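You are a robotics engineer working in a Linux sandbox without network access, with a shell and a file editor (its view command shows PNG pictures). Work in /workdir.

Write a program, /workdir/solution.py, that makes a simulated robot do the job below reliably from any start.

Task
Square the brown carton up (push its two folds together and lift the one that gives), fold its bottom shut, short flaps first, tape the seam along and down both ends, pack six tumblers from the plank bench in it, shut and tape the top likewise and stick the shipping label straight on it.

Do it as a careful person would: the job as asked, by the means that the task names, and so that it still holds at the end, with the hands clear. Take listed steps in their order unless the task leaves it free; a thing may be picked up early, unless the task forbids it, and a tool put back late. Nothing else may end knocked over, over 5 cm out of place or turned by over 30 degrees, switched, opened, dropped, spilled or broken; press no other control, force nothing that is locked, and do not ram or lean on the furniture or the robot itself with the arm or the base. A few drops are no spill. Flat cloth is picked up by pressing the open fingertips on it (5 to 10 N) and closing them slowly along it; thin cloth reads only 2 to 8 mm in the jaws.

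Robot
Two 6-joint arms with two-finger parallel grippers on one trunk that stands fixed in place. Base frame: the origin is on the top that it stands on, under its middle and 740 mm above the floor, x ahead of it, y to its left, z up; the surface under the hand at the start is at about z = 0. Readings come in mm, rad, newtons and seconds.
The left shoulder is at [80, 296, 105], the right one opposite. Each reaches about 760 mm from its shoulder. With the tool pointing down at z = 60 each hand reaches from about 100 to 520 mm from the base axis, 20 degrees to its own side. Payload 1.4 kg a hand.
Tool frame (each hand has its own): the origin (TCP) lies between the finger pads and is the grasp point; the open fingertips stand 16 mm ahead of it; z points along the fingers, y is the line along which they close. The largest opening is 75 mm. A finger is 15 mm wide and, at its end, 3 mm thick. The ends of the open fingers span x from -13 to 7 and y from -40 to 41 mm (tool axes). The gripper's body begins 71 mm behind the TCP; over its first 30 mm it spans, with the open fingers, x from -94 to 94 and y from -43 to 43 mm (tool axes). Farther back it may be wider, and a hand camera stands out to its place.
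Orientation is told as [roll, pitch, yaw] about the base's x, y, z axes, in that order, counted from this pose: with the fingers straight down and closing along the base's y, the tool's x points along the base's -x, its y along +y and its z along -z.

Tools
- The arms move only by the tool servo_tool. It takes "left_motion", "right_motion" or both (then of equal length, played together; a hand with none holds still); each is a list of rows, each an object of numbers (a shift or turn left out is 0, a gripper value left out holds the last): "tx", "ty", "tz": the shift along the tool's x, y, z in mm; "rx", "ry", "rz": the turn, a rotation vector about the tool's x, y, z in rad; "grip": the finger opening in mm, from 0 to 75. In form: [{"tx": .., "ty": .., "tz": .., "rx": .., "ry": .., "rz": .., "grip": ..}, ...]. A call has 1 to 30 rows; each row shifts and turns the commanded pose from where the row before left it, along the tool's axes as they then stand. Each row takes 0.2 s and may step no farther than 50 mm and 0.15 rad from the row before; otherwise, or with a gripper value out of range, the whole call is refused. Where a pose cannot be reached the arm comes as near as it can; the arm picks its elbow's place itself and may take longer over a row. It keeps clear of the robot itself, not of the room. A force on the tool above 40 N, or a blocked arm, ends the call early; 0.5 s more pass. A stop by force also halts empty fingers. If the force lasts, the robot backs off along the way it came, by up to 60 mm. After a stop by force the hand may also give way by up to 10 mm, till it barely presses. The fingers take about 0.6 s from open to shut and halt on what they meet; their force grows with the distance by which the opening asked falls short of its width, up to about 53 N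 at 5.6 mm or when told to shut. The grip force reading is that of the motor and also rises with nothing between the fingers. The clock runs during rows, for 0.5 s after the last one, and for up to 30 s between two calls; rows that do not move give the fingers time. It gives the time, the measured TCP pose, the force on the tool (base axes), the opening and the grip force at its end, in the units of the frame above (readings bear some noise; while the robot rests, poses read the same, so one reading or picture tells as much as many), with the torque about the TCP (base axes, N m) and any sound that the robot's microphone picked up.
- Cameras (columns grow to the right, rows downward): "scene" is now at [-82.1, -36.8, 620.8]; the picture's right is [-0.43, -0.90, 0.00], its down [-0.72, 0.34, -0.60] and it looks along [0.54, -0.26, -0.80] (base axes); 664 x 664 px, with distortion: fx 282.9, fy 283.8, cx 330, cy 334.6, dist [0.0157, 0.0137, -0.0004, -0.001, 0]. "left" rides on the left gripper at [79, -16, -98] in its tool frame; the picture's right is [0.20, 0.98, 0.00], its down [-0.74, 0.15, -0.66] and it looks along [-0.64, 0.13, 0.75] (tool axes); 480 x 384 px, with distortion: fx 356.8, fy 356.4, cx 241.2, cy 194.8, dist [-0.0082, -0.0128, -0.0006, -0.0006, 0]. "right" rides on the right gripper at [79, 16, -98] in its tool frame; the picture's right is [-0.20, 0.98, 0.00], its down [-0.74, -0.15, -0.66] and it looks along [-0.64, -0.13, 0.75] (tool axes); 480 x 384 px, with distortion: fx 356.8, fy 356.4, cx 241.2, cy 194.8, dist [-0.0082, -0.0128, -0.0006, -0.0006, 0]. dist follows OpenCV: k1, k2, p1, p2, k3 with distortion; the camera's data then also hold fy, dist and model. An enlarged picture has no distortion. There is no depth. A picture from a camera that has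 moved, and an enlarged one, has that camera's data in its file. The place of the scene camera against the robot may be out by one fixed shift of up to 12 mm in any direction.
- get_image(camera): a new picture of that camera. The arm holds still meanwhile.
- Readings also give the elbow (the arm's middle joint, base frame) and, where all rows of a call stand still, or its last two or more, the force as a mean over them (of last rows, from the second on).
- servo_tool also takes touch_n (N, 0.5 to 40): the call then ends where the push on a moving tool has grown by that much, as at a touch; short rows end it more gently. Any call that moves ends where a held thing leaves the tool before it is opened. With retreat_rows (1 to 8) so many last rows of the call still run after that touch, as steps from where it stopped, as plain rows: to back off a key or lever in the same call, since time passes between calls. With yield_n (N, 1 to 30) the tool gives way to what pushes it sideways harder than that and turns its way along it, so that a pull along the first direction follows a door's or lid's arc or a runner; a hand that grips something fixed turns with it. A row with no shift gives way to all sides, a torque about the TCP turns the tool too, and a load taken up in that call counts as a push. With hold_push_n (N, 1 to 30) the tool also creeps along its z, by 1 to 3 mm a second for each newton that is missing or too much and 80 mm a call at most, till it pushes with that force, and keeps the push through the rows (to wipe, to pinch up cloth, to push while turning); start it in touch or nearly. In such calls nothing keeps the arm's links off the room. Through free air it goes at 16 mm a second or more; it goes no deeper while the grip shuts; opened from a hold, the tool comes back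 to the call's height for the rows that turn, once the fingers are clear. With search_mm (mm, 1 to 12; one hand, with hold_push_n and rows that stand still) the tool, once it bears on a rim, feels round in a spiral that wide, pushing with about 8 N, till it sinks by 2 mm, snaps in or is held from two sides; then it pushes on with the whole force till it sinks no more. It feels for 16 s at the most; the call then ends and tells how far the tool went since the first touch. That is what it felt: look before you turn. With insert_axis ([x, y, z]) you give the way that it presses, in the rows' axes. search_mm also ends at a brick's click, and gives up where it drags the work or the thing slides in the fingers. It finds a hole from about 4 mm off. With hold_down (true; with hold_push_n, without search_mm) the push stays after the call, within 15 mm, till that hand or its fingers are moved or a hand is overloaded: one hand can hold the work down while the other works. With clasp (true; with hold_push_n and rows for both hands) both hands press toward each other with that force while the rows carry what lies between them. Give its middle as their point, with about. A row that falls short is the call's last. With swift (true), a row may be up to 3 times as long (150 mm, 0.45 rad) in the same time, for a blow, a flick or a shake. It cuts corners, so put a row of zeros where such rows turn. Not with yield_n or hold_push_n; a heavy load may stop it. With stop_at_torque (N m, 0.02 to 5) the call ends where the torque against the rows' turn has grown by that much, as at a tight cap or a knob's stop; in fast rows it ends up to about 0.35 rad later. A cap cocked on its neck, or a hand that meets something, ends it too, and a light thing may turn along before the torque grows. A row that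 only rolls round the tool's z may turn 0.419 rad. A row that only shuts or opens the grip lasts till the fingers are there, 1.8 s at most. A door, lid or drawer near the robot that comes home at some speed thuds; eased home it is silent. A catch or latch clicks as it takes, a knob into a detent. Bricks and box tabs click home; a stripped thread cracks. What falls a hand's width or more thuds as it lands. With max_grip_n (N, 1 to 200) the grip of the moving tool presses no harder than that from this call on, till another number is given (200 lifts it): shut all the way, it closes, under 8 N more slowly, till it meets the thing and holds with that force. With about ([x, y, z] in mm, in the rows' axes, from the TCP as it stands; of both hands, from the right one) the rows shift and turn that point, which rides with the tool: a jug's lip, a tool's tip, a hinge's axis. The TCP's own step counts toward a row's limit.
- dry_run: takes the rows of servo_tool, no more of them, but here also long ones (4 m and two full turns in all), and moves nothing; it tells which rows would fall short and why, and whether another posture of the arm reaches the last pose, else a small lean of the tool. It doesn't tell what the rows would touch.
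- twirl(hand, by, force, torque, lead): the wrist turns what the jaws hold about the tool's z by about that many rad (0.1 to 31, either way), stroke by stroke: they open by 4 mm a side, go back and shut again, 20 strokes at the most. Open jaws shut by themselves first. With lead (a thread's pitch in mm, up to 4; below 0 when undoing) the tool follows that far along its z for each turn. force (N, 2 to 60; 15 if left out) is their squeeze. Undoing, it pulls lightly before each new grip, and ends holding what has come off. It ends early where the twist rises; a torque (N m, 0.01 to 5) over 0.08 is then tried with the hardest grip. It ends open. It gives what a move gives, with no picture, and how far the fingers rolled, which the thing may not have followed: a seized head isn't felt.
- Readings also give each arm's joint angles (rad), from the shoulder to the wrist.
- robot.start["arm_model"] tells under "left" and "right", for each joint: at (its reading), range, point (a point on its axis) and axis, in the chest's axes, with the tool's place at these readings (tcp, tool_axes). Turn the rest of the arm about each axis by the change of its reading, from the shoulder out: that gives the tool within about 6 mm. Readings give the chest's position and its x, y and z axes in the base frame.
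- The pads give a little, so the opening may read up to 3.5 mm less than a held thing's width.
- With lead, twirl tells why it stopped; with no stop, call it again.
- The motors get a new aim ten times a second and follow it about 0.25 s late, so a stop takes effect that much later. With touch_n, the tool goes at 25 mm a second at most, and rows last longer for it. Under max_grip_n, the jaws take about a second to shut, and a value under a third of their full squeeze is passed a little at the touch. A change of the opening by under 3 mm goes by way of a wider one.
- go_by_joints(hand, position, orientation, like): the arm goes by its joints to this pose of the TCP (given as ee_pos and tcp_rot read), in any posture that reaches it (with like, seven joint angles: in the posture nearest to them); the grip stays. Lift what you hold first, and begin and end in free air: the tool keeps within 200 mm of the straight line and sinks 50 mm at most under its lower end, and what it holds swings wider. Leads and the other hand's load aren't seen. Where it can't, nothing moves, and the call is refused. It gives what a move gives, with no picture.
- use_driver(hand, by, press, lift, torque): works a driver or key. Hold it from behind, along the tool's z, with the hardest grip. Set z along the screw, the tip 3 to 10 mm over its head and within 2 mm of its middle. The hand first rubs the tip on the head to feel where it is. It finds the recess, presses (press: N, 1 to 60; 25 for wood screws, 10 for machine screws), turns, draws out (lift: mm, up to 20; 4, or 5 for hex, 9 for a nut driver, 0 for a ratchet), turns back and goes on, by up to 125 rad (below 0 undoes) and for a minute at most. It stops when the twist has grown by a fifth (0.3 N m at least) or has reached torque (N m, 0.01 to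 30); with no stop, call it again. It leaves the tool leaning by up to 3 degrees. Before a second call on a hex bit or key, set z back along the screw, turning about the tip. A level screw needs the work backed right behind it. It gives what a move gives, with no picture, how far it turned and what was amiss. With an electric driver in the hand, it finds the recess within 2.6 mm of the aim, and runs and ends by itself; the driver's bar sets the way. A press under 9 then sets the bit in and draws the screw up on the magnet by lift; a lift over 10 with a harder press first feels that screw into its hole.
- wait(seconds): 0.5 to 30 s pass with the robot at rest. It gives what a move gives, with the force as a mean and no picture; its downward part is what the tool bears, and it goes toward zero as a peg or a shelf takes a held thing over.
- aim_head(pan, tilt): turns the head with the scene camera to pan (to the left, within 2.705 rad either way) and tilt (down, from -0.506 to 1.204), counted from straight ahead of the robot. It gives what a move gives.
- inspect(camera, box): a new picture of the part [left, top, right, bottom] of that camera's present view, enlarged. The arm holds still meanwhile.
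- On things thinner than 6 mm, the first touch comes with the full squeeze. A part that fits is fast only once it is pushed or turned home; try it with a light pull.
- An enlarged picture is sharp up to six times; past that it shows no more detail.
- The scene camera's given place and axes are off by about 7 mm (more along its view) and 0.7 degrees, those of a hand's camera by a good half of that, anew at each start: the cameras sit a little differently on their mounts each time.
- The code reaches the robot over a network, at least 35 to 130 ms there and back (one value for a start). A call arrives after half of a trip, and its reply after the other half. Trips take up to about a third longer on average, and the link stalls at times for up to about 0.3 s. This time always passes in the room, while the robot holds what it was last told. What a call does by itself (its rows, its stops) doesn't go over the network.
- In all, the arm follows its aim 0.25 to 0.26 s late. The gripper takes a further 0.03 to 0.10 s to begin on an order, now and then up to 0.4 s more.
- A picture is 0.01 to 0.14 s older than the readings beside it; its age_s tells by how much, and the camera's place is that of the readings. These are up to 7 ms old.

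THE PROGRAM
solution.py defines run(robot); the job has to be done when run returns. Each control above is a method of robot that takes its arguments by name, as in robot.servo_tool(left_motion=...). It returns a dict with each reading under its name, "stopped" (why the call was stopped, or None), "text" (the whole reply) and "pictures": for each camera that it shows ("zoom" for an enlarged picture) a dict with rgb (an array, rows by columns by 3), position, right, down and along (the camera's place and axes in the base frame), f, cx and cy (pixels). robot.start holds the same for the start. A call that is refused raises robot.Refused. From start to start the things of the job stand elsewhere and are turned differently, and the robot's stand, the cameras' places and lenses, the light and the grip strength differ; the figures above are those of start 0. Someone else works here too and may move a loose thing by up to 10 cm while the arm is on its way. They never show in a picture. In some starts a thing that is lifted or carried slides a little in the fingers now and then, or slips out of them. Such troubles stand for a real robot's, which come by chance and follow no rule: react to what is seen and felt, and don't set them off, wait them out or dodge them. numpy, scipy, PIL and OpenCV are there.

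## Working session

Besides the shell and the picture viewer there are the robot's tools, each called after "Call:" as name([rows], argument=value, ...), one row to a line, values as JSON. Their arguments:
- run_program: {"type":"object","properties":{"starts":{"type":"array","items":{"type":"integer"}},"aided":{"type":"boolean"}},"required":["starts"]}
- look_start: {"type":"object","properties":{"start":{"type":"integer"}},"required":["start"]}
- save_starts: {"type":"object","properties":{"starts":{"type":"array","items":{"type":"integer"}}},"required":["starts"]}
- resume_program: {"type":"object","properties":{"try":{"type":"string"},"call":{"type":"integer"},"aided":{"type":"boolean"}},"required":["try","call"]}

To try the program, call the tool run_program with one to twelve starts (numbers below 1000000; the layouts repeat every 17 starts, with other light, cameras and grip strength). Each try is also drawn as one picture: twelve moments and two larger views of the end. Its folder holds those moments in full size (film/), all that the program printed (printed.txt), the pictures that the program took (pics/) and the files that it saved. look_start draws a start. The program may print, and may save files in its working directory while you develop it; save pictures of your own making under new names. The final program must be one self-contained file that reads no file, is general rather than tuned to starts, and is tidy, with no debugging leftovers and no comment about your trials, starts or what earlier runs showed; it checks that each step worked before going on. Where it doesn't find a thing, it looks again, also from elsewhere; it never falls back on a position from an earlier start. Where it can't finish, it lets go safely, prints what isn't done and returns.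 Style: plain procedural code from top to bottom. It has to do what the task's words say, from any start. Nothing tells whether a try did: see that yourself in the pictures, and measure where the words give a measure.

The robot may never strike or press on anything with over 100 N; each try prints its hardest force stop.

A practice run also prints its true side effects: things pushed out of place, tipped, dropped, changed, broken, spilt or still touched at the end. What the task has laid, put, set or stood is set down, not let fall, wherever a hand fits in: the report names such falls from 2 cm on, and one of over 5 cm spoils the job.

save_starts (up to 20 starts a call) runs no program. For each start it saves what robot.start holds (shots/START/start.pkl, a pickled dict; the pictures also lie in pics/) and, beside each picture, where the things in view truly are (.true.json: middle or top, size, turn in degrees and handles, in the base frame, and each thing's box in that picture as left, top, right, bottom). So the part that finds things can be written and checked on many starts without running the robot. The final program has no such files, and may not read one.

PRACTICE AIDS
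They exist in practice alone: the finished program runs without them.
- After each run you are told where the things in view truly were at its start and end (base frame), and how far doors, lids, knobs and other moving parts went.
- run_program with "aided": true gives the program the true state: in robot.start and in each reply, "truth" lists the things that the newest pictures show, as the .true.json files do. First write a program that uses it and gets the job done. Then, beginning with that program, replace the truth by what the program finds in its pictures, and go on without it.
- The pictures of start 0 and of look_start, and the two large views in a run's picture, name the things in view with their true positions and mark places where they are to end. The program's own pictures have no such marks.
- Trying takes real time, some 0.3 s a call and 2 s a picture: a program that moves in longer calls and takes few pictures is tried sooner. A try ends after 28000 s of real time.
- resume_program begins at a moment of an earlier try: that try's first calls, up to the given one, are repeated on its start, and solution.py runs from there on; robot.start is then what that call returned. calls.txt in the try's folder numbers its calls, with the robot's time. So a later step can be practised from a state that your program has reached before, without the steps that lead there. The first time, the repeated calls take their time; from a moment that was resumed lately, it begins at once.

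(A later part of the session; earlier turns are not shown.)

```bash
cd /workdir && ls && wc -l src/*.py && ls runs | tail -14
```

```text
__pycache__
b
build.py
calib0.py
calib1.py
cam.py
dd
dev.py
dev_old.py
devlib.py
dry.py
dry_old.py
e.py
e_full.py
e_gun.py
e_stress.py
kin.py
layouts.pkl
lint.py
mc
mcfall.py
mcgun.py
mcmove.py
mont.py
mot.py
o
pickcal.py
pics
plan.py
psheet.py
runs
sheet.py
shots
solution.py
src
src_old
start0
sub.py
t.py
t1.py
t2.py
t3.py
t4.py
t5.py
v
woods.pkl
   166 src/a_kin.py
   255 src/b_move.py
   179 src/b_room.py
   110 src/c_cam.py
    90 src/d_cal.py
   386 src/e_see.py
    85 src/e_see2.py
   252 src/f_look.py
   173 src/g_shift.py
   307 src/h_tumbler.py
   161 src/i_turn.py
   109 src/j_flaps.py
   437 src/k_tape.py
   165 src/l_label.py
   298 src/z_job.py
  3173 total
105_start180
105_start181
106_start153
106_start154
106_start155
106_start156
106_start157
106_start159
106_start160
106_start162
106_start163
106_start165
106_start167
106_start169
```

```bash
cd /workdir && cat src/h_tumbler.py
```

```text
# ---------------------------------------------------------------- tumblers

GLASS_GRIP = 49.0
GRASP_TILTS = (0, 0.3, 0.5, 0.7)
ROW_Y, WELL = 39.0, (120, 155, 185, 215, 245)
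# holds on a fallen tumbler, in its own frame: those from which it can be turned upright, and those for moving it only
LYING = pose(R=ry(-1.48))
RIGHTING = [LYING @ pose((42, 0, 6), leaning(turn, tilt)) for turn, tilt in ((np.pi, 0.9), (0, -0.6), (np.pi, 0.72))]
ACROSS = [LYING @ pose((along, 0, up), leaning(turn, tilt)) for along, up in ((42, 6), (42, 12), (18, 4), (18, 11))
          for tilt in (0, 0.35, 0.7, -0.35) for turn in (np.pi, 0)]
LENGTHWISE = [LYING @ pose((28, 0, 6), leaning(turn, tilt)) for tilt in (0.35, 0.1, 0.6, -0.3, 0.85, -0.55)
              for turn in (np.pi / 2, -np.pi / 2)]


def from_under_label(spot):
    """The shift that takes a tumbler at that spot out from under the label, which overhangs its feeder."""
    shifts = (far * rz(heading)[:, 0] for far in (0, 6, 12, 18, 100) for heading in np.arange(12) * np.pi / 6)
    return next(shift for shift in shifts if solid_distance(vec(*spot[:2], 5) + shift, STATE['solids']['label']) > 32)


def tumbler_grasp(hand, spot, tilt, name):
    """The roomiest pose with that tilt for holding a tumbler at a spot on the bench, and its margin. A hand that has
    missed there twice doesn't try again."""
    if missed_by(spot).count(hand) > 1 or np.linalg.norm(from_under_label(spot)) > 20:
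        return -np.inf, None
    grasps = (pose((*spot[:2], GLASS_GRIP), leaning(bearing(spot, hand) + turn, tilt))
              for turn in np.radians([0, 20, -20, 40, -40, 60, -60, 80, -80, 100, -100]))
    margin, way = roomiest(hand, ([T, raised(hand, T, 25), raised(hand, T, 65)] for T in grasps
                                  if reach_margin(hand, shifted(T, 12 * Z)) > 0.05), 68, [name], ample=14)
    return margin, way and way[0]


def grippable(name):
    return any(tumbler_grasp(hand, STATE['tumblers'][name], tilt, name)[0] > 3 for tilt in GRASP_TILTS for hand in SIDE)


def confirm_tumbler(hand, spot):
    """How far off its spot the hand's camera sees the tumbler under it. A place that surprises has to show in two
    pictures. Seen at a flat angle, a rim that seems nearer or farther is rather higher or lower."""
    (x, y), expected = spot[:2], 0 * Z
    for _ in range(2):
        view = look(hand)
        rims = tumblers_in(view, (x - 18, x + 18, y - 18, y + 18), hidden=5)
        off = min((vec(*(rim - (x, y)), 0) for score, rim in rims if score > 0.45), default=1e3 * X, key=np.linalg.norm)
        sight = unit(vec(x, y, GLASS_HEIGHT) - view['T'][:3, 3])
        off = off - sight * (off @ sight) * np.clip((0.75 + sight[2]) / 0.3, 0, 0.9)
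        print('take', hand, spot[:2].round(), off.round(1), sight[2].round(2))  # DEV
        if np.linalg.norm(off - expected) < 4 and np.linalg.norm(off) < 15:
            return off
        expected = off
    STATE['misses'].append((hand, spot))
    raise Trouble('a tumbler is not where it was')


def grip_tumbler(hand, name, grasp, frame, rest):
    """Grips the tumbler that has that pose, and lifts it. With the hand at rest, it would stand on the bench."""
    move(step=15, **{hand: [raised(hand, grasp, 30), grasp]})
    if not 36 < set_grip(hand, 0, max_grip_n=15) - 10 * abs(grasp[:3, 1] @ frame[:3, 2]) < 54:
        STATE['misses'].append((hand, frame[:3, 3]))
        set_grip(hand, 68)
        raise Trouble('the fingers have missed a tumbler')
    forget_tumbler(name)
    STATE['holding'][hand] = (name, rest, rest[2, 3] + (inverse(frame) @ where(hand))[2, 3] - (inverse(frame) @ grasp)[2, 3])
    STATE['held'][hand] = apply(inverse(grasp) @ frame, tumbler_outline(6))
    out = shifted(grasp, from_under_label(frame[:3, 3]))
    move(step=20, **{hand: [raised(hand, out, up) for up in (6, 30, 65)]})


def take_tumbler(hand, name, grasp):
    travel({hand: 68}, **{hand: raised(hand, grasp, 65)})
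    move(step=20, **{hand: raised(hand, grasp, 40)})
    off = confirm_tumbler(hand, grasp[:3, 3])
    grip_tumbler(hand, name, shifted(grasp, off), pose(grasp[:3, 3] * [1, 1, 0] + off), shifted(grasp, off * [1, 1, 0]))


def let_go(hand, opening):
    del STATE['holding'][hand]
    STATE['held'][hand], STATE['load'][hand] = np.zeros((0, 3)), (0, None)
    set_grip(hand, opening)


def put_tumbler(hand, spot):
    name, _, height = STATE['holding'][hand]
    spot = shifted(spot, (height - spot[2, 3]) * Z)
    travel(**{hand: raised(hand, spot, 65)})
    move(step=15, **{hand: [raised(hand, spot, 30), raised(hand, spot, 8), shifted(spot, -3 * Z)]})
    here = where(hand)
    let_go(hand, 68 if gap(hand) < 52 else 75)
    note_tumbler(name, here[:3, 3])
    move(step=20, **{hand: [raised(hand, spot, 30), raised(hand, spot, 65)]})


def free_spots(name, zones):
    """Places on the bench where a tumbler would stand clear of the zones and of everything else."""
    grid, free = (a[::4, ::4] for a in STATE['wood'])
    spots = grid[(free > 40) & (grid[..., 0] > 100) & (grid[..., 0] < 560) & (np.abs(grid[..., 1]) < 520)]
    zones = zones + [solid(SITE, (-125, 125), (-95, 95), (0, 100))] * (STATE['shape'] is UPRIGHT)
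    for margin, box in [(35, zone) for zone in zones] + [(58, box) for n, box in STATE['solids'].items() if n != name]:
        spots = spots[solid_distance(spots + 10 * Z, box) > margin]
    return spots


def pull_free(name):
    """Takes a tumbler's wall loosely between the fingertips and slides it out of a tight spot. Tells whether it could."""
    spot, boxes = STATE['tumblers'][name], [box for other, box in STATE['solids'].items() if other != name]
    headings, turns = np.radians(np.arange(0, 360, 30)), (np.pi / 2, -np.pi / 2)
    for tilt, far, heading, hand, turn in itertools.product((0, 0.35, 0.7), (40, 70), headings, SIDE, turns):
        shift = far * rz(heading)[:, 0]
        fork = fingers_at(spot + 22 * unit(shift) + (56 - 6 * tilt) * Z, leaning(heading + turn, tilt), vec(-5, 0, 8 * tilt))
        way = [raised(hand, fork, 60), shifted(fork, 20 * Z), fork, shifted(fork, shift), shifted(fork, shift + 20 * Z)]
        if (roomiest(hand, [way], 20, [name])[0] > 4
                and sweep_room(frames_along([pose(spot), pose(spot + shift)], 20), tumbler_outline(12), boxes) > 12
                and max(tumbler_grasp(hand, spot + shift, tilt, name)[0] for tilt in GRASP_TILTS[:2]) > 10):
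            print('pull free', hand, spot, shift)  # DEV
            park(OTHER[hand])
            travel({hand: 68}, **{hand: way[0]})
            fix = confirm_tumbler(hand, spot)
            way = [shifted(T, fix) for T in way]
            set_grip(hand, 20, max_grip_n=200)
            move(step=10, **{hand: way[1:3]})
            set_grip(hand, 8)
            move(step=6, **{hand: way[3]})
            set_grip(hand, 18)
            move(step=10, **{hand: [way[4], raised(hand, way[4], 40)]})
            note_tumbler(name, spot + fix + shift)
            return True
    return False


def relocate(name, spots, takers=()):
    """Moves a tumbler to the first of these spots that a hand can set it down on, and from which these takers can
    grip it upright. Tells whether there was one."""
    for needed in (10, 3):
        grasps = [(h, tilt, *tumbler_grasp(h, STATE['tumblers'][name], tilt, name)) for tilt in GRASP_TILTS for h in SIDE]
        grasps = [grasp for grasp in grasps if grasp[2] > needed]
        for spot in spots if grasps else ():
            for hand, tilt, _, grasp in grasps:
                margin, there = tumbler_grasp(hand, spot, tilt, name)
                if margin > needed and all(tumbler_grasp(h, spot, 0, name)[0] > needed for h in takers):
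                    print('relocate', hand, tilt, spot[:2])  # DEV
                    park(OTHER[hand])
                    take_tumbler(hand, name, grasp)
                    put_tumbler(hand, there)
                    return True
    return False


def fallen_grasp(hand, frame, name, holds):
    """The roomiest of these holds on a fallen tumbler: the margin and the hand's pose."""
    margin, way = roomiest(hand, ([T, raised(hand, T, 30), raised(hand, T, 70)] for T in frame @ holds
                                  if reach_margin(hand, shifted(T, 10 * Z)) > 0.07), 70, [name], ample=10)
    return margin, way and way[0]


def resting_pose(hand, name, hold, upright):
    """Where the hand that holds a fallen tumbler so can stand it on the bench, or else lay it down so that a hand can."""
    frame = STATE['fallen'][name]
    spots = sorted(free_spots(name, []), key=lambda spot: abs(base_distance(hand, spot) - 400) + np.linalg.norm(spot - frame[:3, 3]) / 3)
    for spot, yaw in itertools.product(spots[:80:2] + spots[80:320:6], range(0, 360, 30)):
        there = place(*spot[:2], yaw) @ (np.eye(4) if upright else pose((-29, 0, frame[2, 3])) @ inverse(LYING))
        T = there @ hold
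        if (reach_margin(hand, shifted(T, 10 * Z)) > 0.1 and roomiest(hand, [[T, raised(hand, T, 65)]], 70, [name])[0] > 9
                and (upright or any(fallen_grasp(h, there, name, RIGHTING)[0] >= 10 for h in SIDE))):
            return T
    return None


def move_fallen(name, holds):
    """Lifts a fallen tumbler by one of these holds and sets it down at a free place. Tells whether there was room."""
    frame = STATE['fallen'][name]
    for hand in sorted(SIDE, key=missed_by(frame[:3, 3]).count):
        margin, grasp = fallen_grasp(hand, frame, name, holds)
        rest = resting_pose(hand, name, inverse(frame) @ grasp, holds is RIGHTING) if margin > 2 else None
        if rest is not None:
            print('stand up', hand, len(holds), round(margin), (inverse(LYING) @ inverse(frame) @ grasp)[:3, 2:].T.round(1).tolist())  # DEV
            park(OTHER[hand])
            travel({hand: 75 if holds is LENGTHWISE else 72}, **{hand: raised(hand, grasp, 70)})
            grip_tumbler(hand, name, grasp, frame, rest)
            put_tumbler(hand, rest)
            return True
    return False


def move_neighbour(name, within):
    """Moves the nearest standing tumbler away from a fallen one. Tells whether there was one that near."""
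    middle = apply(STATE['fallen'][name], GLASS_HEIGHT / 2 * Z) * [1, 1, 0]
    zone = solid(pose(middle), (-within, within), (-within, within), (0, 100))
    for other, spot in sorted(STATE['tumblers'].items(), key=lambda item: np.linalg.norm(item[1] - middle)):
        if np.linalg.norm(spot - middle) < within and (
                relocate(other, sorted(free_spots(other, [zone]), key=lambda there: np.linalg.norm(there - spot)))
                or not grippable(other) and pull_free(other)):
            return True
    return False


def move_carton_off(name):
    """Carries the open carton away from a tumbler that has rolled against it. Tells whether it could."""
    here, outline = STATE['carton'], apply(STATE['fallen'][name], tumbler_outline(12))
    if STATE['shape'] is UPRIGHT and solid_distance(outline, STATE['solids']['carton']).min() < 40:
        for goal in (shifted(here, s * far * Y) for far in (70, 100, 140, 180) for s in (1, -1)):
            if solid_distance(outline, solid(goal, (-104, 104), (-74, 74), (0, 100))).min() > 45 and carrying_room(goal, FAR_CLASP) > 0:
                bring_carton(goal, 20)
                return True
    return False


def gather_tumblers():
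    """Finds the tumblers that are not packed yet, and stands up any that has fallen over. Where there is no room to do
    that at once, the tumbler or what it lies against is moved first."""
    for _ in range(8):
        see_tumblers()
        if not STATE['fallen']:
            return
        STATE['one is lost'] = True
        if not any(move_fallen(name, RIGHTING) or move_fallen(name, ACROSS) or move_neighbour(name, 90)
                   or move_fallen(name, LENGTHWISE) or move_carton_off(name) or move_neighbour(name, 170)
                   for name in list(STATE['fallen'])):
            raise Trouble('no hand can stand a fallen tumbler up')
    raise Trouble('a tumbler does not stay upright')


def clear_tumblers(zones):
    """Sets the tumblers that stand in these zones aside, if possible where the hands that will pack them reach well.
    Tells whether all could be moved."""
    def blocking():
        return [n for n, spot in STATE['tumblers'].items() if min(solid_distance(spot + 10 * Z, zone) for zone in zones) < 30]

    def best_spots(name):
        aside = [spot for n, spot in STATE['tumblers'].items() if n not in blocking()]
        short = [h for h in ('right', 'left') if sum(base_distance(h, spot) < 440 for spot in aside) < 3] or ['left']
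        return sorted(free_spots(name, zones), key=lambda spot: np.linalg.norm(spot - STATE['tumblers'][name]) + 3 * min(
            max(0, base_distance(h, spot) - 435) + 30 * k for k, h in enumerate(short)))

    while names := sorted(blocking(), key=lambda n: -STATE['tumblers'][n][0]):
        if not (any(relocate(name, best_spots(name)) for name in names)
                or any(pull_free(name) for name in names if not grippable(name))):
            break
    park('left', 'right')
    return not names


def well_path(hand, x, y, heights):
    """Poses above one another in the open carton, tilted only as far as the wrist needs at each height."""
    path = []
    for z in heights:
        poses = [STATE['carton'] @ pose((x, y, z), leaning(-SIDE[hand] * np.pi / 2, tilt)) for tilt in np.arange(0, 0.9, 0.04)]
        path.append(next((T for T in poses if reach_margin(hand, T) > 0.05), poses[0]))
    return path


def row_end(hand):
    """The end of the hand's row where its next tumbler belongs; 0 for the middle."""
    return (1, -1, 0)[STATE['packed'].count(hand)]


def close_up_row(hand):
    """Counts the newest tumbler of the hand's row, pushes it into its corner with shut fingers and leaves the carton."""
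    end, y = row_end(hand), ROW_Y * SIDE[hand]
    STATE['packed'].append(hand)
    move(step=15, **{hand: well_path(hand, 44 * end, y, (120,))})
    if end:
        set_grip(hand, 0, max_grip_n=200)
        move(step=15, **{hand: well_path(hand, -14 * end, y, (120, 56))})
        steer(hand, well_path(hand, 46 * end, y, (56,))[0], within=3, step=6, axes=(1, 1, 0))
        print('   shoved', tip_in(STATE['carton'], hand).round())  # DEV
    move(step=20, **{hand: well_path(hand, 25 * end, y, (70,) * abs(end) + WELL)})
    park(hand)
    see_carton()


def pack_tumbler(hand):
    """Sets the held tumbler down in the hand's own row: the first two on the short flaps, whence they go into the
    corners, the third between them."""
    end = row_end(hand)
    seat = (9 if end else 5) + STATE['holding'][hand][2]
    path = well_path(hand, 44 * end, ROW_Y * SIDE[hand], (*WELL[::-1], seat + 10, seat - 3))
    confirm_carton()
    travel(**{hand: path[0]})
    width = gap(hand)
    move(step=15, **{hand: path[1:]})
    above = where(hand)[2, 3] - seat
    print('   packed', hand, tip_in(STATE['carton'], hand, (0, 0, 0)).round(), round(above), gap(hand))  # DEV
    if above > 12 or gap(hand) < width - 3:
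        move(step=15, **{hand: path[4::-1]})
        raise Trouble('a tumbler does not go down to the floor of the carton')
    let_go(hand, 56)
    close_up_row(hand)


def pack_next():
    """Packs one tumbler, or else moves one to where a hand whose row isn't full can grip it upright."""
    hands = [h for h in ('right', 'left') if STATE['packed'].count(h) < 3]
    options = [(base_distance(OTHER[h], spot), h, name, *tumbler_grasp(h, spot, 0, name))
               for h in hands for name, spot in STATE['tumblers'].items()]
    options = [option for option in options if option[3] > 5]
    if options:
        _, hand, name, _, grasp = max(options, key=lambda option: option[0])
        park(OTHER[hand])
        take_tumbler(hand, name, grasp)
        pack_tumbler(hand)
    elif not any(relocate(name, sorted(free_spots(name, []), key=lambda s: np.linalg.norm(s - spot)
                                       + 5 * max(0, base_distance(hands[0], s) - 430)), hands[:1])
                 for name, spot in list(STATE['tumblers'].items())):
        if not any(pull_free(name) for name in list(STATE['tumblers']) if not grippable(name)):
            raise Trouble('no hand can get at a tumbler')
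```

```bash
cd /workdir && cat e_stress.py && awk -F'[][]' '$2>=90' runs/106_start163/log.txt | cut -c1-220 | head -90
```

```text
def experiment(robot):
    rng = np.random.default_rng(int(robot.start['pictures']['scene']['f'] * 1000))
    left = {'gun': int(rng.random() < 0.5), 'tumbler': 4}
    def slip(name):
        kind = name.split()[0]
        if left[kind] and rng.random() < (1 if kind == 'gun' else 0.3):
            left[kind] -= 1
            return rng.uniform(40, 450) if kind == 'gun' else 15 + 300 * rng.random() ** 2
        return 1e9
    DEV.update(slip=slip, halt=3, most=14, snaps=False)
    job(last='pack'); look('scene')
[101] fallen [166. 197.  21.] 55.0 1.21 1.17
[101] fallen [392. 137.  21.] 35.0 1.14 1.14
[101] fallen [274. 145.  21.] 35.0 1.2 1.21
[101] fallen [160.  87.  21.] 60.0 1.11 1.14
[101] fallen [204.   9.  21.] 50.0 1.01 1.16
[102] fallen [160.  87.  21.] 55.0 1.09 1.13
[102] fallen [166. 197.  21.] 55.0 1.16 1.18
[102] fallen [210.  15.  21.] 85.0 0.96 1.17
[103] fallen [206.   9.  21.] 55.0 0.97 1.16
[104] fallen [470. 101.  21.] 20.0 1.14 1.19
[104] fallen [518. 113.  21.] -165.0 0.88 0.41
[104] fallen [432. 163.  21.] -150.0 0.89 0.47
[110] fallen [ 194. -493.   21.] 25.0 0.67 0.65
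[111] fallen [ 194. -485.   21.] 25.0 0.64 0.64
[111] fallen [ 206. -511.   21.] 125.0 0.63 0.61
[112] fallen [ 528. -473.   21.] -20.0 1.15 0.79
[112] fallen [ 538. -403.   21.] -40.0 0.9 0.7
[112] fallen [ 568. -491.   21.] 155.0 0.85 0.62
[112]    hidden right [ 380. -175.  165.] 11 11
[115]    hidden right [ 345. -245.  165.] 11 3
[118] tumblers [[161.0, 196.0], [191.0, 17.0], [150.0, 91.0], [381.0, 140.0], [268.0, 144.0], [546.0, 120.0]] ['tumbler 5']
[118] stand up left 3 10 [[-0.7, 0.0, -0.8], [42.0, 0.0, 6.0]]
[122] While making room: the fingers have missed a tumbler
[122]  ['make_room', 'gather_tumblers', '<genexpr>', 'move_fallen', 'grip_tumbler']
[122] MARK trouble2 clock 166.8 real 283 cpu 32
[133] fallen [166. 197.  21.] 55.0 1.21 1.16
[133] fallen [392. 137.  21.] 35.0 1.13 1.15
[133] fallen [274. 145.  21.] 35.0 1.18 1.22
[133] fallen [160.  87.  21.] 60.0 1.11 1.15
[133] fallen [204.   9.  21.] 50.0 1.01 1.15
[134] fallen [160.  87.  21.] 55.0 1.09 1.13
[134] fallen [166. 197.  21.] 55.0 1.17 1.18
[134] fallen [208.  15.  21.] 85.0 0.94 1.19
[138] fallen [470. 101.  21.] 15.0 1.15 1.19
[138] fallen [518. 113.  21.] -165.0 0.9 0.44
[138] fallen [432. 163.  21.] -150.0 0.89 0.47
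[142] fallen [ 196. -491.   21.] 25.0 0.66 0.64
[143] fallen [ 194. -493.   21.] 25.0 0.64 0.63
[143] fallen [ 196. -515.   21.] 105.0 0.62 0.63
[144] fallen [ 528. -473.   21.] -20.0 1.15 0.79
[144] fallen [ 538. -403.   21.] -40.0 0.87 0.7
[144] fallen [ 568. -491.   21.] 155.0 0.85 0.62
[144]    hidden right [ 380. -175.  165.] 11 11
[147]    hidden right [ 345. -245.  165.] 11 3
[150] tumblers [[161.0, 196.0], [191.0, 17.0], [150.0, 90.0], [268.0, 144.0], [381.0, 140.0], [546.0, 120.0]] ['tumbler 5']
[150] stand up right 3 10 [[-0.7, 0.0, -0.8], [42.0, 0.0, 6.0]]
[154] While making room: the fingers have missed a tumbler
[154]  ['make_room', 'gather_tumblers', '<genexpr>', 'move_fallen', 'grip_tumbler']
[154] MARK trouble3 clock 208.7 real 369 cpu 45
[165] fallen [166. 197.  21.] 55.0 1.2 1.16
[165] fallen [392. 137.  21.] 35.0 1.15 1.15
[165] fallen [274. 145.  21.] 35.0 1.19 1.21
[165] fallen [160.  87.  21.] 60.0 1.11 1.14
[165] fallen [204.   9.  21.] 50.0 1.01 1.16
[166] fallen [160.  87.  21.] 55.0 1.08 1.13
[166] fallen [168. 197.  21.] 55.0 1.16 1.2
[166] fallen [208.  15.  21.] 85.0 0.95 1.18
[167] fallen [206.   9.  21.] 55.0 0.97 1.14
[170] fallen [470.  99.  21.] 10.0 1.13 1.19
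[170] fallen [514. 115.  21.] -160.0 0.88 0.43
[170] fallen [434. 161.  21.] -155.0 0.89 0.46
[174] fallen [ 196. -491.   21.] 25.0 0.66 0.64
[175] fallen [ 194. -493.   21.] 25.0 0.65 0.64
[175] fallen [ 194. -511.   21.] 115.0 0.64 0.63
[176] fallen [ 528. -471.   21.] -20.0 1.15 0.81
[176] fallen [ 538. -403.   21.] -40.0 0.87 0.7
[176] fallen [ 568. -491.   21.] 155.0 0.85 0.62
[176]    hidden right [ 380. -175.  165.] 11 11
[179]    hidden right [ 345. -245.  165.] 11 3
[182] tumblers [[161.0, 196.0], [191.0, 17.0], [150.0, 91.0], [268.0, 144.0], [381.0, 140.0], [541.0, 125.0]] ['tumbler 5']
[182] stand up left 3 10 [[-0.7, 0.0, -0.8], [42.0, 0.0, 6.0]]
[187]    HEARD thud
[187]    STOP []
[187] While making room: a move ended early: emulated: the held thing left the tool
[187]  ['make_room', 'gather_tumblers', '<genexpr>', 'move_fallen', 'put_tumbler', 'travel', 'play']
[187] MARK trouble4 clock 254.2 real 443 cpu 58
[199] fallen [392. 137.  21.] 35.0 1.22 1.2
[199] fallen [170. 197.  21.] 70.0 1.17 1.17
[199] fallen [274. 145.  21.] 35.0 1.18 1.21
[199] fallen [160.  87.  21.] 60.0 1.11 1.15
[199] fallen [204.   9.  21.] 50.0 1.01 1.16
[200] fallen [160.  87.  21.] 55.0 1.08 1.13
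[200] fallen [166. 197.  21.] 55.0 1.16 1.19
[200] fallen [210.  13.  21.] 80.0 0.95 1.18
[201] fallen [206.   9.  21.] 55.0 0.97 1.16
[204] fallen [508.  45.  21.] 120.0 1.09 0.75
[204] fallen [432. 163.  21.] -150.0 0.9 0.48
[208] fallen [ 194. -493.   21.] 25.0 0.65 0.64
[209] fallen [ 194. -485.   21.] 25.0 0.64 0.64
[209] fallen [ 206. -513.   21.] 125.0 0.63 0.61
```

```bash
cd /workdir && cat src/z_job.py
```

```text
# ---------------------------------------------------------------- the job, step by step
# Each step starts from what it sees, so that it can be taken up again after a mishap.

def make_room():
    """Moves the tumblers and, if it must be, the label feeder out of the way of the carton and the hands."""
    gather_tumblers()
    label, berth = STATE['label'], feeder_berth()
    zones = WORK_ZONE + gun_lane()
    if berth is not label:
        zones += [solid(T, (-50, 110), (-190, 190), (-75, 100)) for T in frames_along([label, berth], 40)]
    note_label(berth)
    zones += [solid(T, (-180, 180), (-125, 125), (0, 100)) for T in flat_route()]
    note_label(label)
    cleared = clear_tumblers(zones)
    if cleared and berth is not label:
        slide_feeder(berth, confirm_label)
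        see_label()
    gather_tumblers()
    if not (cleared and clear_tumblers(zones)):
        raise Trouble('a tumbler cannot be moved out of the way')


def fetch_carton():
    for tried in range(6):
        distance, angle = apart(STATE['carton'], SQUARING_SITE)
        if distance < 14 and angle < 0.08 + 0.02 * tried:
            return
        spots = [(x, y, 13) for y in (0, 30, -30) for x in (-60, 0, -100, 60)]
        margin, way = drag_poses(flat_route(), spots)
        print('drag', round(distance), round(np.degrees(angle)), 'margin', margin)  # DEV
        if margin < 0:
            break
        drag(way)
        note_carton(SQUARING_SITE, FLAT)
        park('right')
        see_carton()
    raise Trouble('the flat carton cannot be brought between the arms')


def square_up():
    if STATE['shape'] is FLAT:
        fetch_carton()
        flat = STATE['carton']
        square_carton()
        note_carton(flat @ place(-70, 0, 0), TUBE)
        park('right')
        if see_carton((STATE['carton'], TUBE), (flat, FLAT)) is FLAT:
            raise Trouble('the carton has not opened')


def tip_over(before, after, site, turn, half):
    """Rolls the carton from one shape into the next, unless it has that already."""
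    if STATE['shape'] is before:
        bring_carton(site, 14)
        start = STATE['carton']
        goal = pose(site[:3, 3], start[:3, :3])
        roll_over(start @ place(0, 0, turn), half, goal)
        if see_carton((goal, after), (start, before)) is before:
            raise Trouble('the carton has not turned over')


def stand_bottom_up():
    tip_over(TUBE, STANDING, STANDING_SITE, 90, 104)


def fold_bottom_short_flaps():
    bring_carton(STANDING_SITE, 14)
    fold_flap_pair(STATE['carton'] @ place(0, 0, 90), 102, 158, (52, 30), 0, 20, 138)
    see_carton((STATE['carton'], HALF_FOLDED), (STATE['carton'], STANDING))
    if min(see_flaps(0, 1)) < 66:
        raise Trouble('a short bottom flap has not stayed down')


def fold_bottom_long_flaps():
    if apart(STATE['carton'], SITE)[1] > 0.6:
        turn_by_flap(SITE)
        see_carton()
    bring_carton(SITE)
    fold_flap_pair(STATE['carton'], 72, 162, (57, 57), 0.45, 0, 90)
    see_carton((STATE['carton'], BOTTOM_FOLDED), (STATE['carton'], HALF_FOLDED))
    if min(see_flaps(2, 3)) < 35:
        raise Trouble('a long bottom flap has not stayed down')


def tape_shut(shut, depth, fold_again):
    if STATE['shape'] is not shut and min(see_flaps(2, 3)) < 46:
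        fold_again()
    bring_carton(SITE)
    loose = STATE['shape']
    take_gun()
    whole = tape_seam(shut, depth)
    park('left')
    put_gun_down()
    park('right')
    if see_carton((STATE['carton'], shut), (STATE['carton'], loose)) is not shut or not tape_shows() or not whole:
        raise Trouble('the tape does not run unbroken along the seam and down both ends')


def tape_bottom():
    tape_shut(BOTTOM_TAPED, 52, fold_bottom_long_flaps)


def turn_upright():
    tip_over(BOTTOM_TAPED, ON_END, SITE, 0, 74)
    tip_over(ON_END, UPRIGHT, SITE, 0, 74)
    bring_carton(SITE)
    park('left', 'right')


def pack():
    if hand := STATE.pop('lost over carton', None):
        tumblers_on_bench(turn_head(0))
        if STATE['one is lost']:  # it is not on the bench, so it has fallen in
            path = well_path(hand, 0, ROW_Y * SIDE[hand], WELL[::-1])
            travel({hand: 10}, **{hand: path[0]})
            move(step=20, **{hand: path})
            close_up_row(hand)
    gather_tumblers()
    bring_carton(SITE, 14)
    for _ in range(20):
        if len(STATE['packed']) == 6:
            return
        pack_next()
    raise Trouble('not all tumblers are packed')


def fold_top_short_flaps():
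    bring_carton(SITE)
    angles = (0, 0) if STATE['shape'] is UPRIGHT else see_flaps(0, 1)
    carton = crease_top_short_flaps([h for h, angle in zip(('left', 'right'), angles) if angle < 52])
    see_carton((carton, TOP_CREASED), (carton, UPRIGHT))
    if min(see_flaps(0, 1)) < 52:
        raise Trouble('a short top flap has not stayed down')


def fold_top():
    bring_carton(SITE, 14)
    uncovered = max(see_flaps(2, 3)) < 35
    if uncovered:
        hold_top_short_flaps()
    fold_top_long_flaps(uncovered)
    note_carton(STATE['carton'], TOP_FOLDED)
    park('left', 'right')
    see_carton((STATE['carton'], TOP_FOLDED), (STATE['carton'], TOP_CREASED))
    if min(see_flaps(2, 3)) < 38:
        raise Trouble('a long top flap has not stayed down')


def tape_top():
    tape_shut(TOP_TAPED, 41, fold_top)


def return_gun():
    """Slides the gun back to where it lay, rather a little short of it than beyond."""
    def back(leeway):
        distance = max(np.linalg.norm(apply(STATE['gun'], p) - apply(home, p)) for p in (0 * X, ROLL))
        print('gun from home', distance, np.degrees(apart(STATE['gun'], home)[1]))  # DEV
        return distance < 35 * leeway and apart(STATE['gun'], home)[1] < 0.35 * leeway

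    home = STATE['homes']['gun']
    see_gun()
    for _ in range(7):
        if back(1) or not drag_gun(shifted(home, -15 * rz(bearing(home[:3, 3]))[:, 0])):
            break
    if not back(1.4):
        print('The tape gun lies a little short of its old place.')


def fetch_label():
    """Takes the label from the feeder, with the carton set where it can be laid."""
    see_label()
    for _ in range(3):
        margin, site, spot, pick, way = label_plan()
        if site is STATE['carton']:
            break
        bring_carton(site)
    if margin < 0 or site is not STATE['carton']:
        raise Trouble('the hands have no room to bring the label to the carton')
    STATE['label spot'], STATE['label way'] = spot, (site, *way)
    pick_label(pick, *way[:2])


def stick_label():
    label = label_on_carton() if 'label spot' in STATE else None
    if label is None:
        if 'label spot' not in STATE or label_in(turn_head(0)) is not None:
            fetch_label()
        site, hand, grip, *poses = STATE['label way']
        lay_label(hand, grip, *([STATE['carton'] @ inverse(site) @ T for T in way] for way in poses))
        label = label_on_carton()
    if label is not None:
        smooth_label(label)
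        label = label_on_carton()
    if label is None:
        raise Trouble('the label does not lie on the carton')
    if abs(np.sin(yaw_of(inverse(STATE['carton']) @ label))) > 0.14:
        print('The label is not quite straight.')


def return_feeder():
    label, home = STATE['label'], STATE['homes']['label']
    distance = apart(label, home)[0]
    if distance > 38:
        goal = between(label, home, 1 - 20 / distance)
        outline = apply(goal, FEEDER_OUTLINE[:-4])
        here, options = STATE['carton'], []
        for site in [here] + LABEL_SITES:
            carrying = np.inf if site is here else carrying_room(site)
            note_carton(site, TOP_TAPED)
            options.append((min(carrying, solid_distance(outline, STATE['solids']['carton']).min() - 5, feeder_clasp(goal)[0], 5), site))
            note_carton(here, TOP_TAPED)
        bring_carton(max(options, key=lambda option: option[0])[1], 14)
        slide_feeder(goal, lambda: None)


def withdraw():
    """Sets down what the hands hold and takes them clear."""
    stopped = STATE['reading'].get('stopped')
    for hand in SIDE:
        name = STATE['holding'].get(hand, (None,))[0]
        x, y, z = tip_in(STATE['carton'], hand, 0 * Z) if STATE.get('shape') is UPRIGHT else [np.inf] * 3
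        if name and name != 'label' and (gap(hand) < 10 or 'left the tool' in str(stopped)):
            let_go(hand, 56)
            STATE['gun dropped' if name == 'gun' else 'one is lost'] = True
            if abs(x) < 135 and abs(y) < 105:
                STATE['lost over carton'] = hand if STATE['packed'].count(hand) < 3 else OTHER[hand]
        if name is None and gap(hand) < 10:
            set_grip(hand, 20)
        STATE['command'][hand] = read_pose(hand)
        STATE['astray'].add(hand)
        if abs(x) < 100 and abs(y) < 70 and z < 200:
            move(step=15, **{hand: well_path(hand, x, y, [height for height in WELL if height > z])})
        elif np.abs(true_joints(hand, aim(hand)) - PARKED).max() > 0.2:
            move(step=15, **{hand: max((raised(hand, aim(hand), up) for up in (60, 30, 0)), key=lambda T: reach_margin(hand, T) > 0)})
        realign(hand)
    for hand, (name, spot, _) in list(STATE['holding'].items()):
        if OTHER[hand] not in STATE['holding']:
            park(OTHER[hand])
        if name == 'gun':
            put_gun_down()
        elif name != 'label':
            put_tumbler(hand, spot)
    park('left', 'right')


def look_again():
    """After a mishap: where the carton and the loose things are now."""
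    if 'homes' in STATE:
        if STATE['shape'] is FLAT:
            note_carton(search('carton', flat_carton_in), FLAT)
        else:
            see_carton()
        if 'label spot' not in STATE:
            see_label()
        if STATE.get('gun dropped'):
            recover_gun()


STEPS = [(calibrate, 'calibrating the arms'), (survey, 'finding the things'), (make_room, 'making room'),
         (square_up, 'squaring the carton up'), (stand_bottom_up, 'standing it bottom up'),
         (fold_bottom_short_flaps, 'folding the short bottom flaps'), (fold_bottom_long_flaps, 'folding the long bottom flaps'),
         (tape_bottom, 'taping the bottom'), (turn_upright, 'turning the carton upright'), (pack, 'packing the tumblers'),
         (fold_top_short_flaps, 'folding the short top flaps'), (fold_top, 'folding the long top flaps'),
         (tape_top, 'taping the top'), (return_gun, 'putting the tape gun back'), (stick_label, 'sticking the label on'),
         (return_feeder, 'putting the label feeder back')]


def see_through(step, words):
    """Does a step, and takes it up again a few times where it goes wrong. Tells whether it got done."""
    for tried in range(9):
        try:
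            if tried:
                withdraw()
                look_again()
            step()
            return True
        except (Trouble, STATE['robot'].Refused) as trouble:
            print('While %s: %s' % (words, trouble))
            DEV_TROUBLE(step, tried)  # DEV
    return False


def run(robot):
    begin(robot)
    undone = []
    for k, (step, words) in enumerate(STEPS):
        if not see_through(step, words):
            try:
                withdraw()
            except (Trouble, robot.Refused) as trouble:
                print('The hands are not clear: %s' % trouble)
            undone.append(words)
            if step not in (return_gun, stick_label):
                undone += [words for _, words in STEPS[k + 1:]]
                break
    print('Not done: %s.' % ', '.join(undone) if undone else 'The carton is packed, taped and labelled.')
```

```bash
cd /workdir && cat src/f_look.py | sed -n 95,252p
```

```text
def flat_carton_in(view):
    for _, guess in flat_carton_guesses(view):
        close = look_at(corners(guess, (-190, 190), (-135, 135), (0,)))
        frame, support = max((fit_carton(close, FLAT, guess @ place(0, 0, turn)) for turn in (0, 180)), key=lambda fit: fit[1])
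        if support > 0.7:
            return frame
    return None


def in_plain_sight(eye, points, margin):
    """For each point, whether the line from it to the eye passes the carton and the feeder by that margin."""
    lines = points[:, None] + np.linspace(0, 0.8, 40)[:, None] * (eye - points)[:, None]
    return np.min([solid_distance(lines, STATE['solids'][name]).min(1) for name in ('carton', 'feeder')], 0) > margin


def between_fingers(hand, T, points):
    """Which of the points the camera of a hand at T sees steeply between its open fingers."""
    eye = vec(79, -16 * SIDE[hand], -98)
    rays = apply(inverse(T), points) - eye
    at_tips = eye + rays * (TIP[2] - eye[2]) / rays[:, 2:]
    seen = (np.abs(at_tips[:, :2]) < (42, 25)).all(1) & (rays @ T[2, :3] < -0.64 * np.linalg.norm(rays, axis=1))
    seen[seen] = in_plain_sight(apply(T, eye), points[seen], 5)
    return seen


def hidden_closeups(view):
    """Pictures from the hands' cameras of the places that are hidden from the head, each with its area."""
    spots = patch(100, 580, -400, 300, 12) + 40 * Z
    for name in ('carton', 'feeder', 'leaflet', 'wall'):
        spots = spots[solid_distance(spots, STATE['solids'][name]) > 20]
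    spots = spots[~in_plain_sight(view['T'][:3, 3], spots, 8)]
    poses = [(h, raised(h, pose(spot + 100 * Z, leaning(bearing(spot, h) + turn, 0.1)), 65))
             for h in SIDE for spot in patch(130, 520, -360, 280, 35) for turn in (0, -0.6, 0.6) if base_distance(h, spot) < 540]
    options = [(h, T, between_fingers(h, T, spots)) for h, T in poses]
    options = [(h, T, seen) for h, T, seen in options if seen.any() and roomiest(h, [[T]], 75)[0] > 15]
    unseen = np.ones(len(spots), bool)
    while options := [option for option in options if (option[2] & unseen).sum() > 3]:
        hand, T, seen = max(options, key=lambda option: (option[2] & unseen).sum())
        unseen &= ~seen
        print('   hidden', hand, T[:3, 3].round(), seen.sum(), unseen.sum())  # DEV
        travel({hand: 75}, **{hand: T})
        close = look(hand)
        park(hand)
        low, high = spots[seen].min(0) - 20, spots[seen].max(0) + 20
        yield close, (low[0], high[0], low[1], high[1])


def bench_closeups(view, first):
    """Enlarged pictures of the bench, tile by tile from a first place on, each with its tile; last, of what is hidden."""
    grid, free = free_wood(view)
    tiles = [(x, x + 240, y, y + 270) for x in (-60, 180, 420) for y in (-540, -270, 0, 270)]
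    for x0, x1, y0, y1 in sorted(tiles, key=lambda t: np.hypot(t[0] + 120 - first[0], t[2] + 135 - first[1])):
        if free[(grid[..., 0] > x0) & (grid[..., 0] < x1) & (grid[..., 1] > y0) & (grid[..., 1] < y1)].any():
            yield look_at(corners(np.eye(4), (x0 - 25, x1 + 25), (y0 - 25, y1 + 25), (GLASS_HEIGHT,))), (x0 - 4, x1 + 4, y0 - 4, y1 + 4)
    yield from hidden_closeups(view)


def tumblers_on_bench(view):
    """The poses of the tumblers that are not packed yet, looked for till all of them are beyond doubt. Fallen ones are
    looked for only where one is missed."""
    known = [spot for spot in STATE['tumblers'].values() if not missed_by(spot)]
    count, flat, found = 6 - len(STATE['packed']), STATE['shape'] is FLAT, []
    taken = [STATE['solids'][name] for name in ('feeder', 'leaflet', *GUN_PARTS) + ('carton',) * (not flat)]
    for close, (x0, x1, y0, y1) in bench_closeups(view, np.mean([vec(280, -50, 0)] + 9 * known, 0)):
        fallen = fallen_in(close, vec(x0 + x1, y0 + y1) / 2, 140) if STATE.get('one is lost') else []
        standing = [(score, pose((*spot, 0))) for score, spot in tumblers_in(close, (x0, x1, y0, y1))]
        for score, frame in fallen + standing:
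            rim = on_level(close, project(close, apply(frame, GLASS_HEIGHT * Z)), GLASS_HEIGHT)[0]
            middle = apply(frame, GLASS_HEIGHT / 2 * Z)
            foot, sight = vec(*middle[:2], 5), close['T'][:3, 3] - middle
            if (x0 < middle[0] < x1 and y0 < middle[1] < y1 and all(np.linalg.norm(rim - other) > 30 for _, other, _ in found)
                    and min(solid_distance(foot, box) for box in taken) > 6):
                lift = FLAT_TOP * (flat and solid_distance(foot, STATE['solids']['carton']) < 0)
                score += any(np.hypot(*(middle - spot)[:2]) < 10 for spot in known)
                found.append((score, rim, shifted(frame, lift * sight / sight[2])))
        if sum(score > CLEAR_RIM for score, _, _ in found) >= count:
            break
    looked_for_fallen, STATE['one is lost'] = STATE.get('one is lost'), sum(score > 0.45 for score, _, _ in found) < count
    if len(found) < count or (STATE['one is lost'] and not looked_for_fallen):
        return None
    return [frame for _, _, frame in sorted(found, key=lambda find: -find[0])[:count]]


def see_tumblers():
    frames = search('tumblers', tumblers_on_bench)
    for name in [*STATE['tumblers'], *STATE['fallen']]:
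        forget_tumbler(name)
    for k, frame in enumerate(frames):
        if frame[2, 2] > 0.5:
            note_tumbler('tumbler %d' % k, frame[:3, 3])
        else:
            note_fallen('tumbler %d' % k, frame)
    print('tumblers', [T[:2, 3].round().tolist() for T in frames], list(STATE['fallen']))  # DEV


def see_gun():
    note_gun(search('tape gun', gun_in))


def see_label():
    note_label(search('label', label_in))


def carton_view(frame, shape, margin):
    points = carton_panels(**shape)[0].reshape(-1, 3)
    return look_at(corners(frame, *zip(points.min(0) - [margin, margin, 0], points.max(0) + [margin, margin, 0])))


def see_carton(*expected):
    """Finds the carton in one of the expected (frame, shape) pairs, at first near them and then farther off, and gives
    its shape. Without any, it is expected as last noted."""
    expected = expected or [(STATE['carton'], STATE['shape'])]
    for margin, shifts, needed in ((50, (0,), 0.7), (140, (-100, -50, 0, 50, 100), 0.62)):
        view = carton_view(*expected[0], margin)
        fits = [(*fit_carton(view, shape, shifted(frame, (dx, dy, 0)), 32, 0.24), shape)
                for frame, shape in expected for dx in shifts for dy in shifts]
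        frame, support, shape = max(fits, key=lambda fit: fit[1])
        frame, support, skew = fit_skewed(view, shape, frame)
        if support <= needed and len(shifts) > 1 and 'upper' in shape and 'taped' not in shape:
            frame, support = fit_carton(view, flap_angles(view, shape | {'skew': skew}, frame, (2, 3, 0, 1)), frame, 8, 0)
        DEV_CARTON(frame, [round(f[1], 2) for f in fits[:4]] + [support, skew])  # DEV
        if support > needed:
            note_carton(frame, shape, skew)
            STATE['carton view'] = view
            return shape
        park(*(h for h in SIDE if h not in STATE['holding']))
    raise Trouble('the carton is not to be seen in the shape that it should have')


def see_flaps(*flaps):
    """The angles of these upper flaps in the last picture of the carton."""
    shape = {'upper': (0, 0, 0, 0), 'skew': STATE['skew']} | STATE['shape']
    upper = flap_angles(STATE['carton view'], shape, STATE['carton'], flaps)['upper']
    print('flaps', upper)  # DEV
    return [upper[k] for k in flaps]


def confirm_carton():
    """With the hands beside it, makes sure that the carton still stands where it did."""
    frame, shape = STATE['carton'], STATE['shape'] | {'skew': STATE['skew']}
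    view = carton_view(frame, shape, 20)
    seen, support = fit_carton(view, shape, frame, 14, 0)
    unmoved = edge_support(view, in_sight(view, frame, *carton_panels(**shape)))
    print('confirm', round(unmoved, 2), round(support, 2), round(apart(seen, frame)[0]))  # DEV
    if max(support, unmoved) < 0.45 or (apart(seen, frame)[0] > 9 and support > unmoved + 0.05):
        raise Trouble('the carton has been moved')


def survey():
    wall, leaflet = search('wall and leaflet', fixtures_in)
    STATE['solids']['wall'] = solid(wall, (0, 200), (-2000, 2000), (-100, 1500))
    STATE['solids']['leaflet'] = solid(leaflet @ pose(R=ry(np.pi / 6)), (0, 170), (-210, 210), (0, 306))
    STATE['wood'] = free_wood(STATE['overview'])
    see_label()
    note_carton(search('carton', flat_carton_in), FLAT)
    see_gun()
    STATE['homes'] = {'label': STATE['label'], 'gun': STATE['gun']}
```

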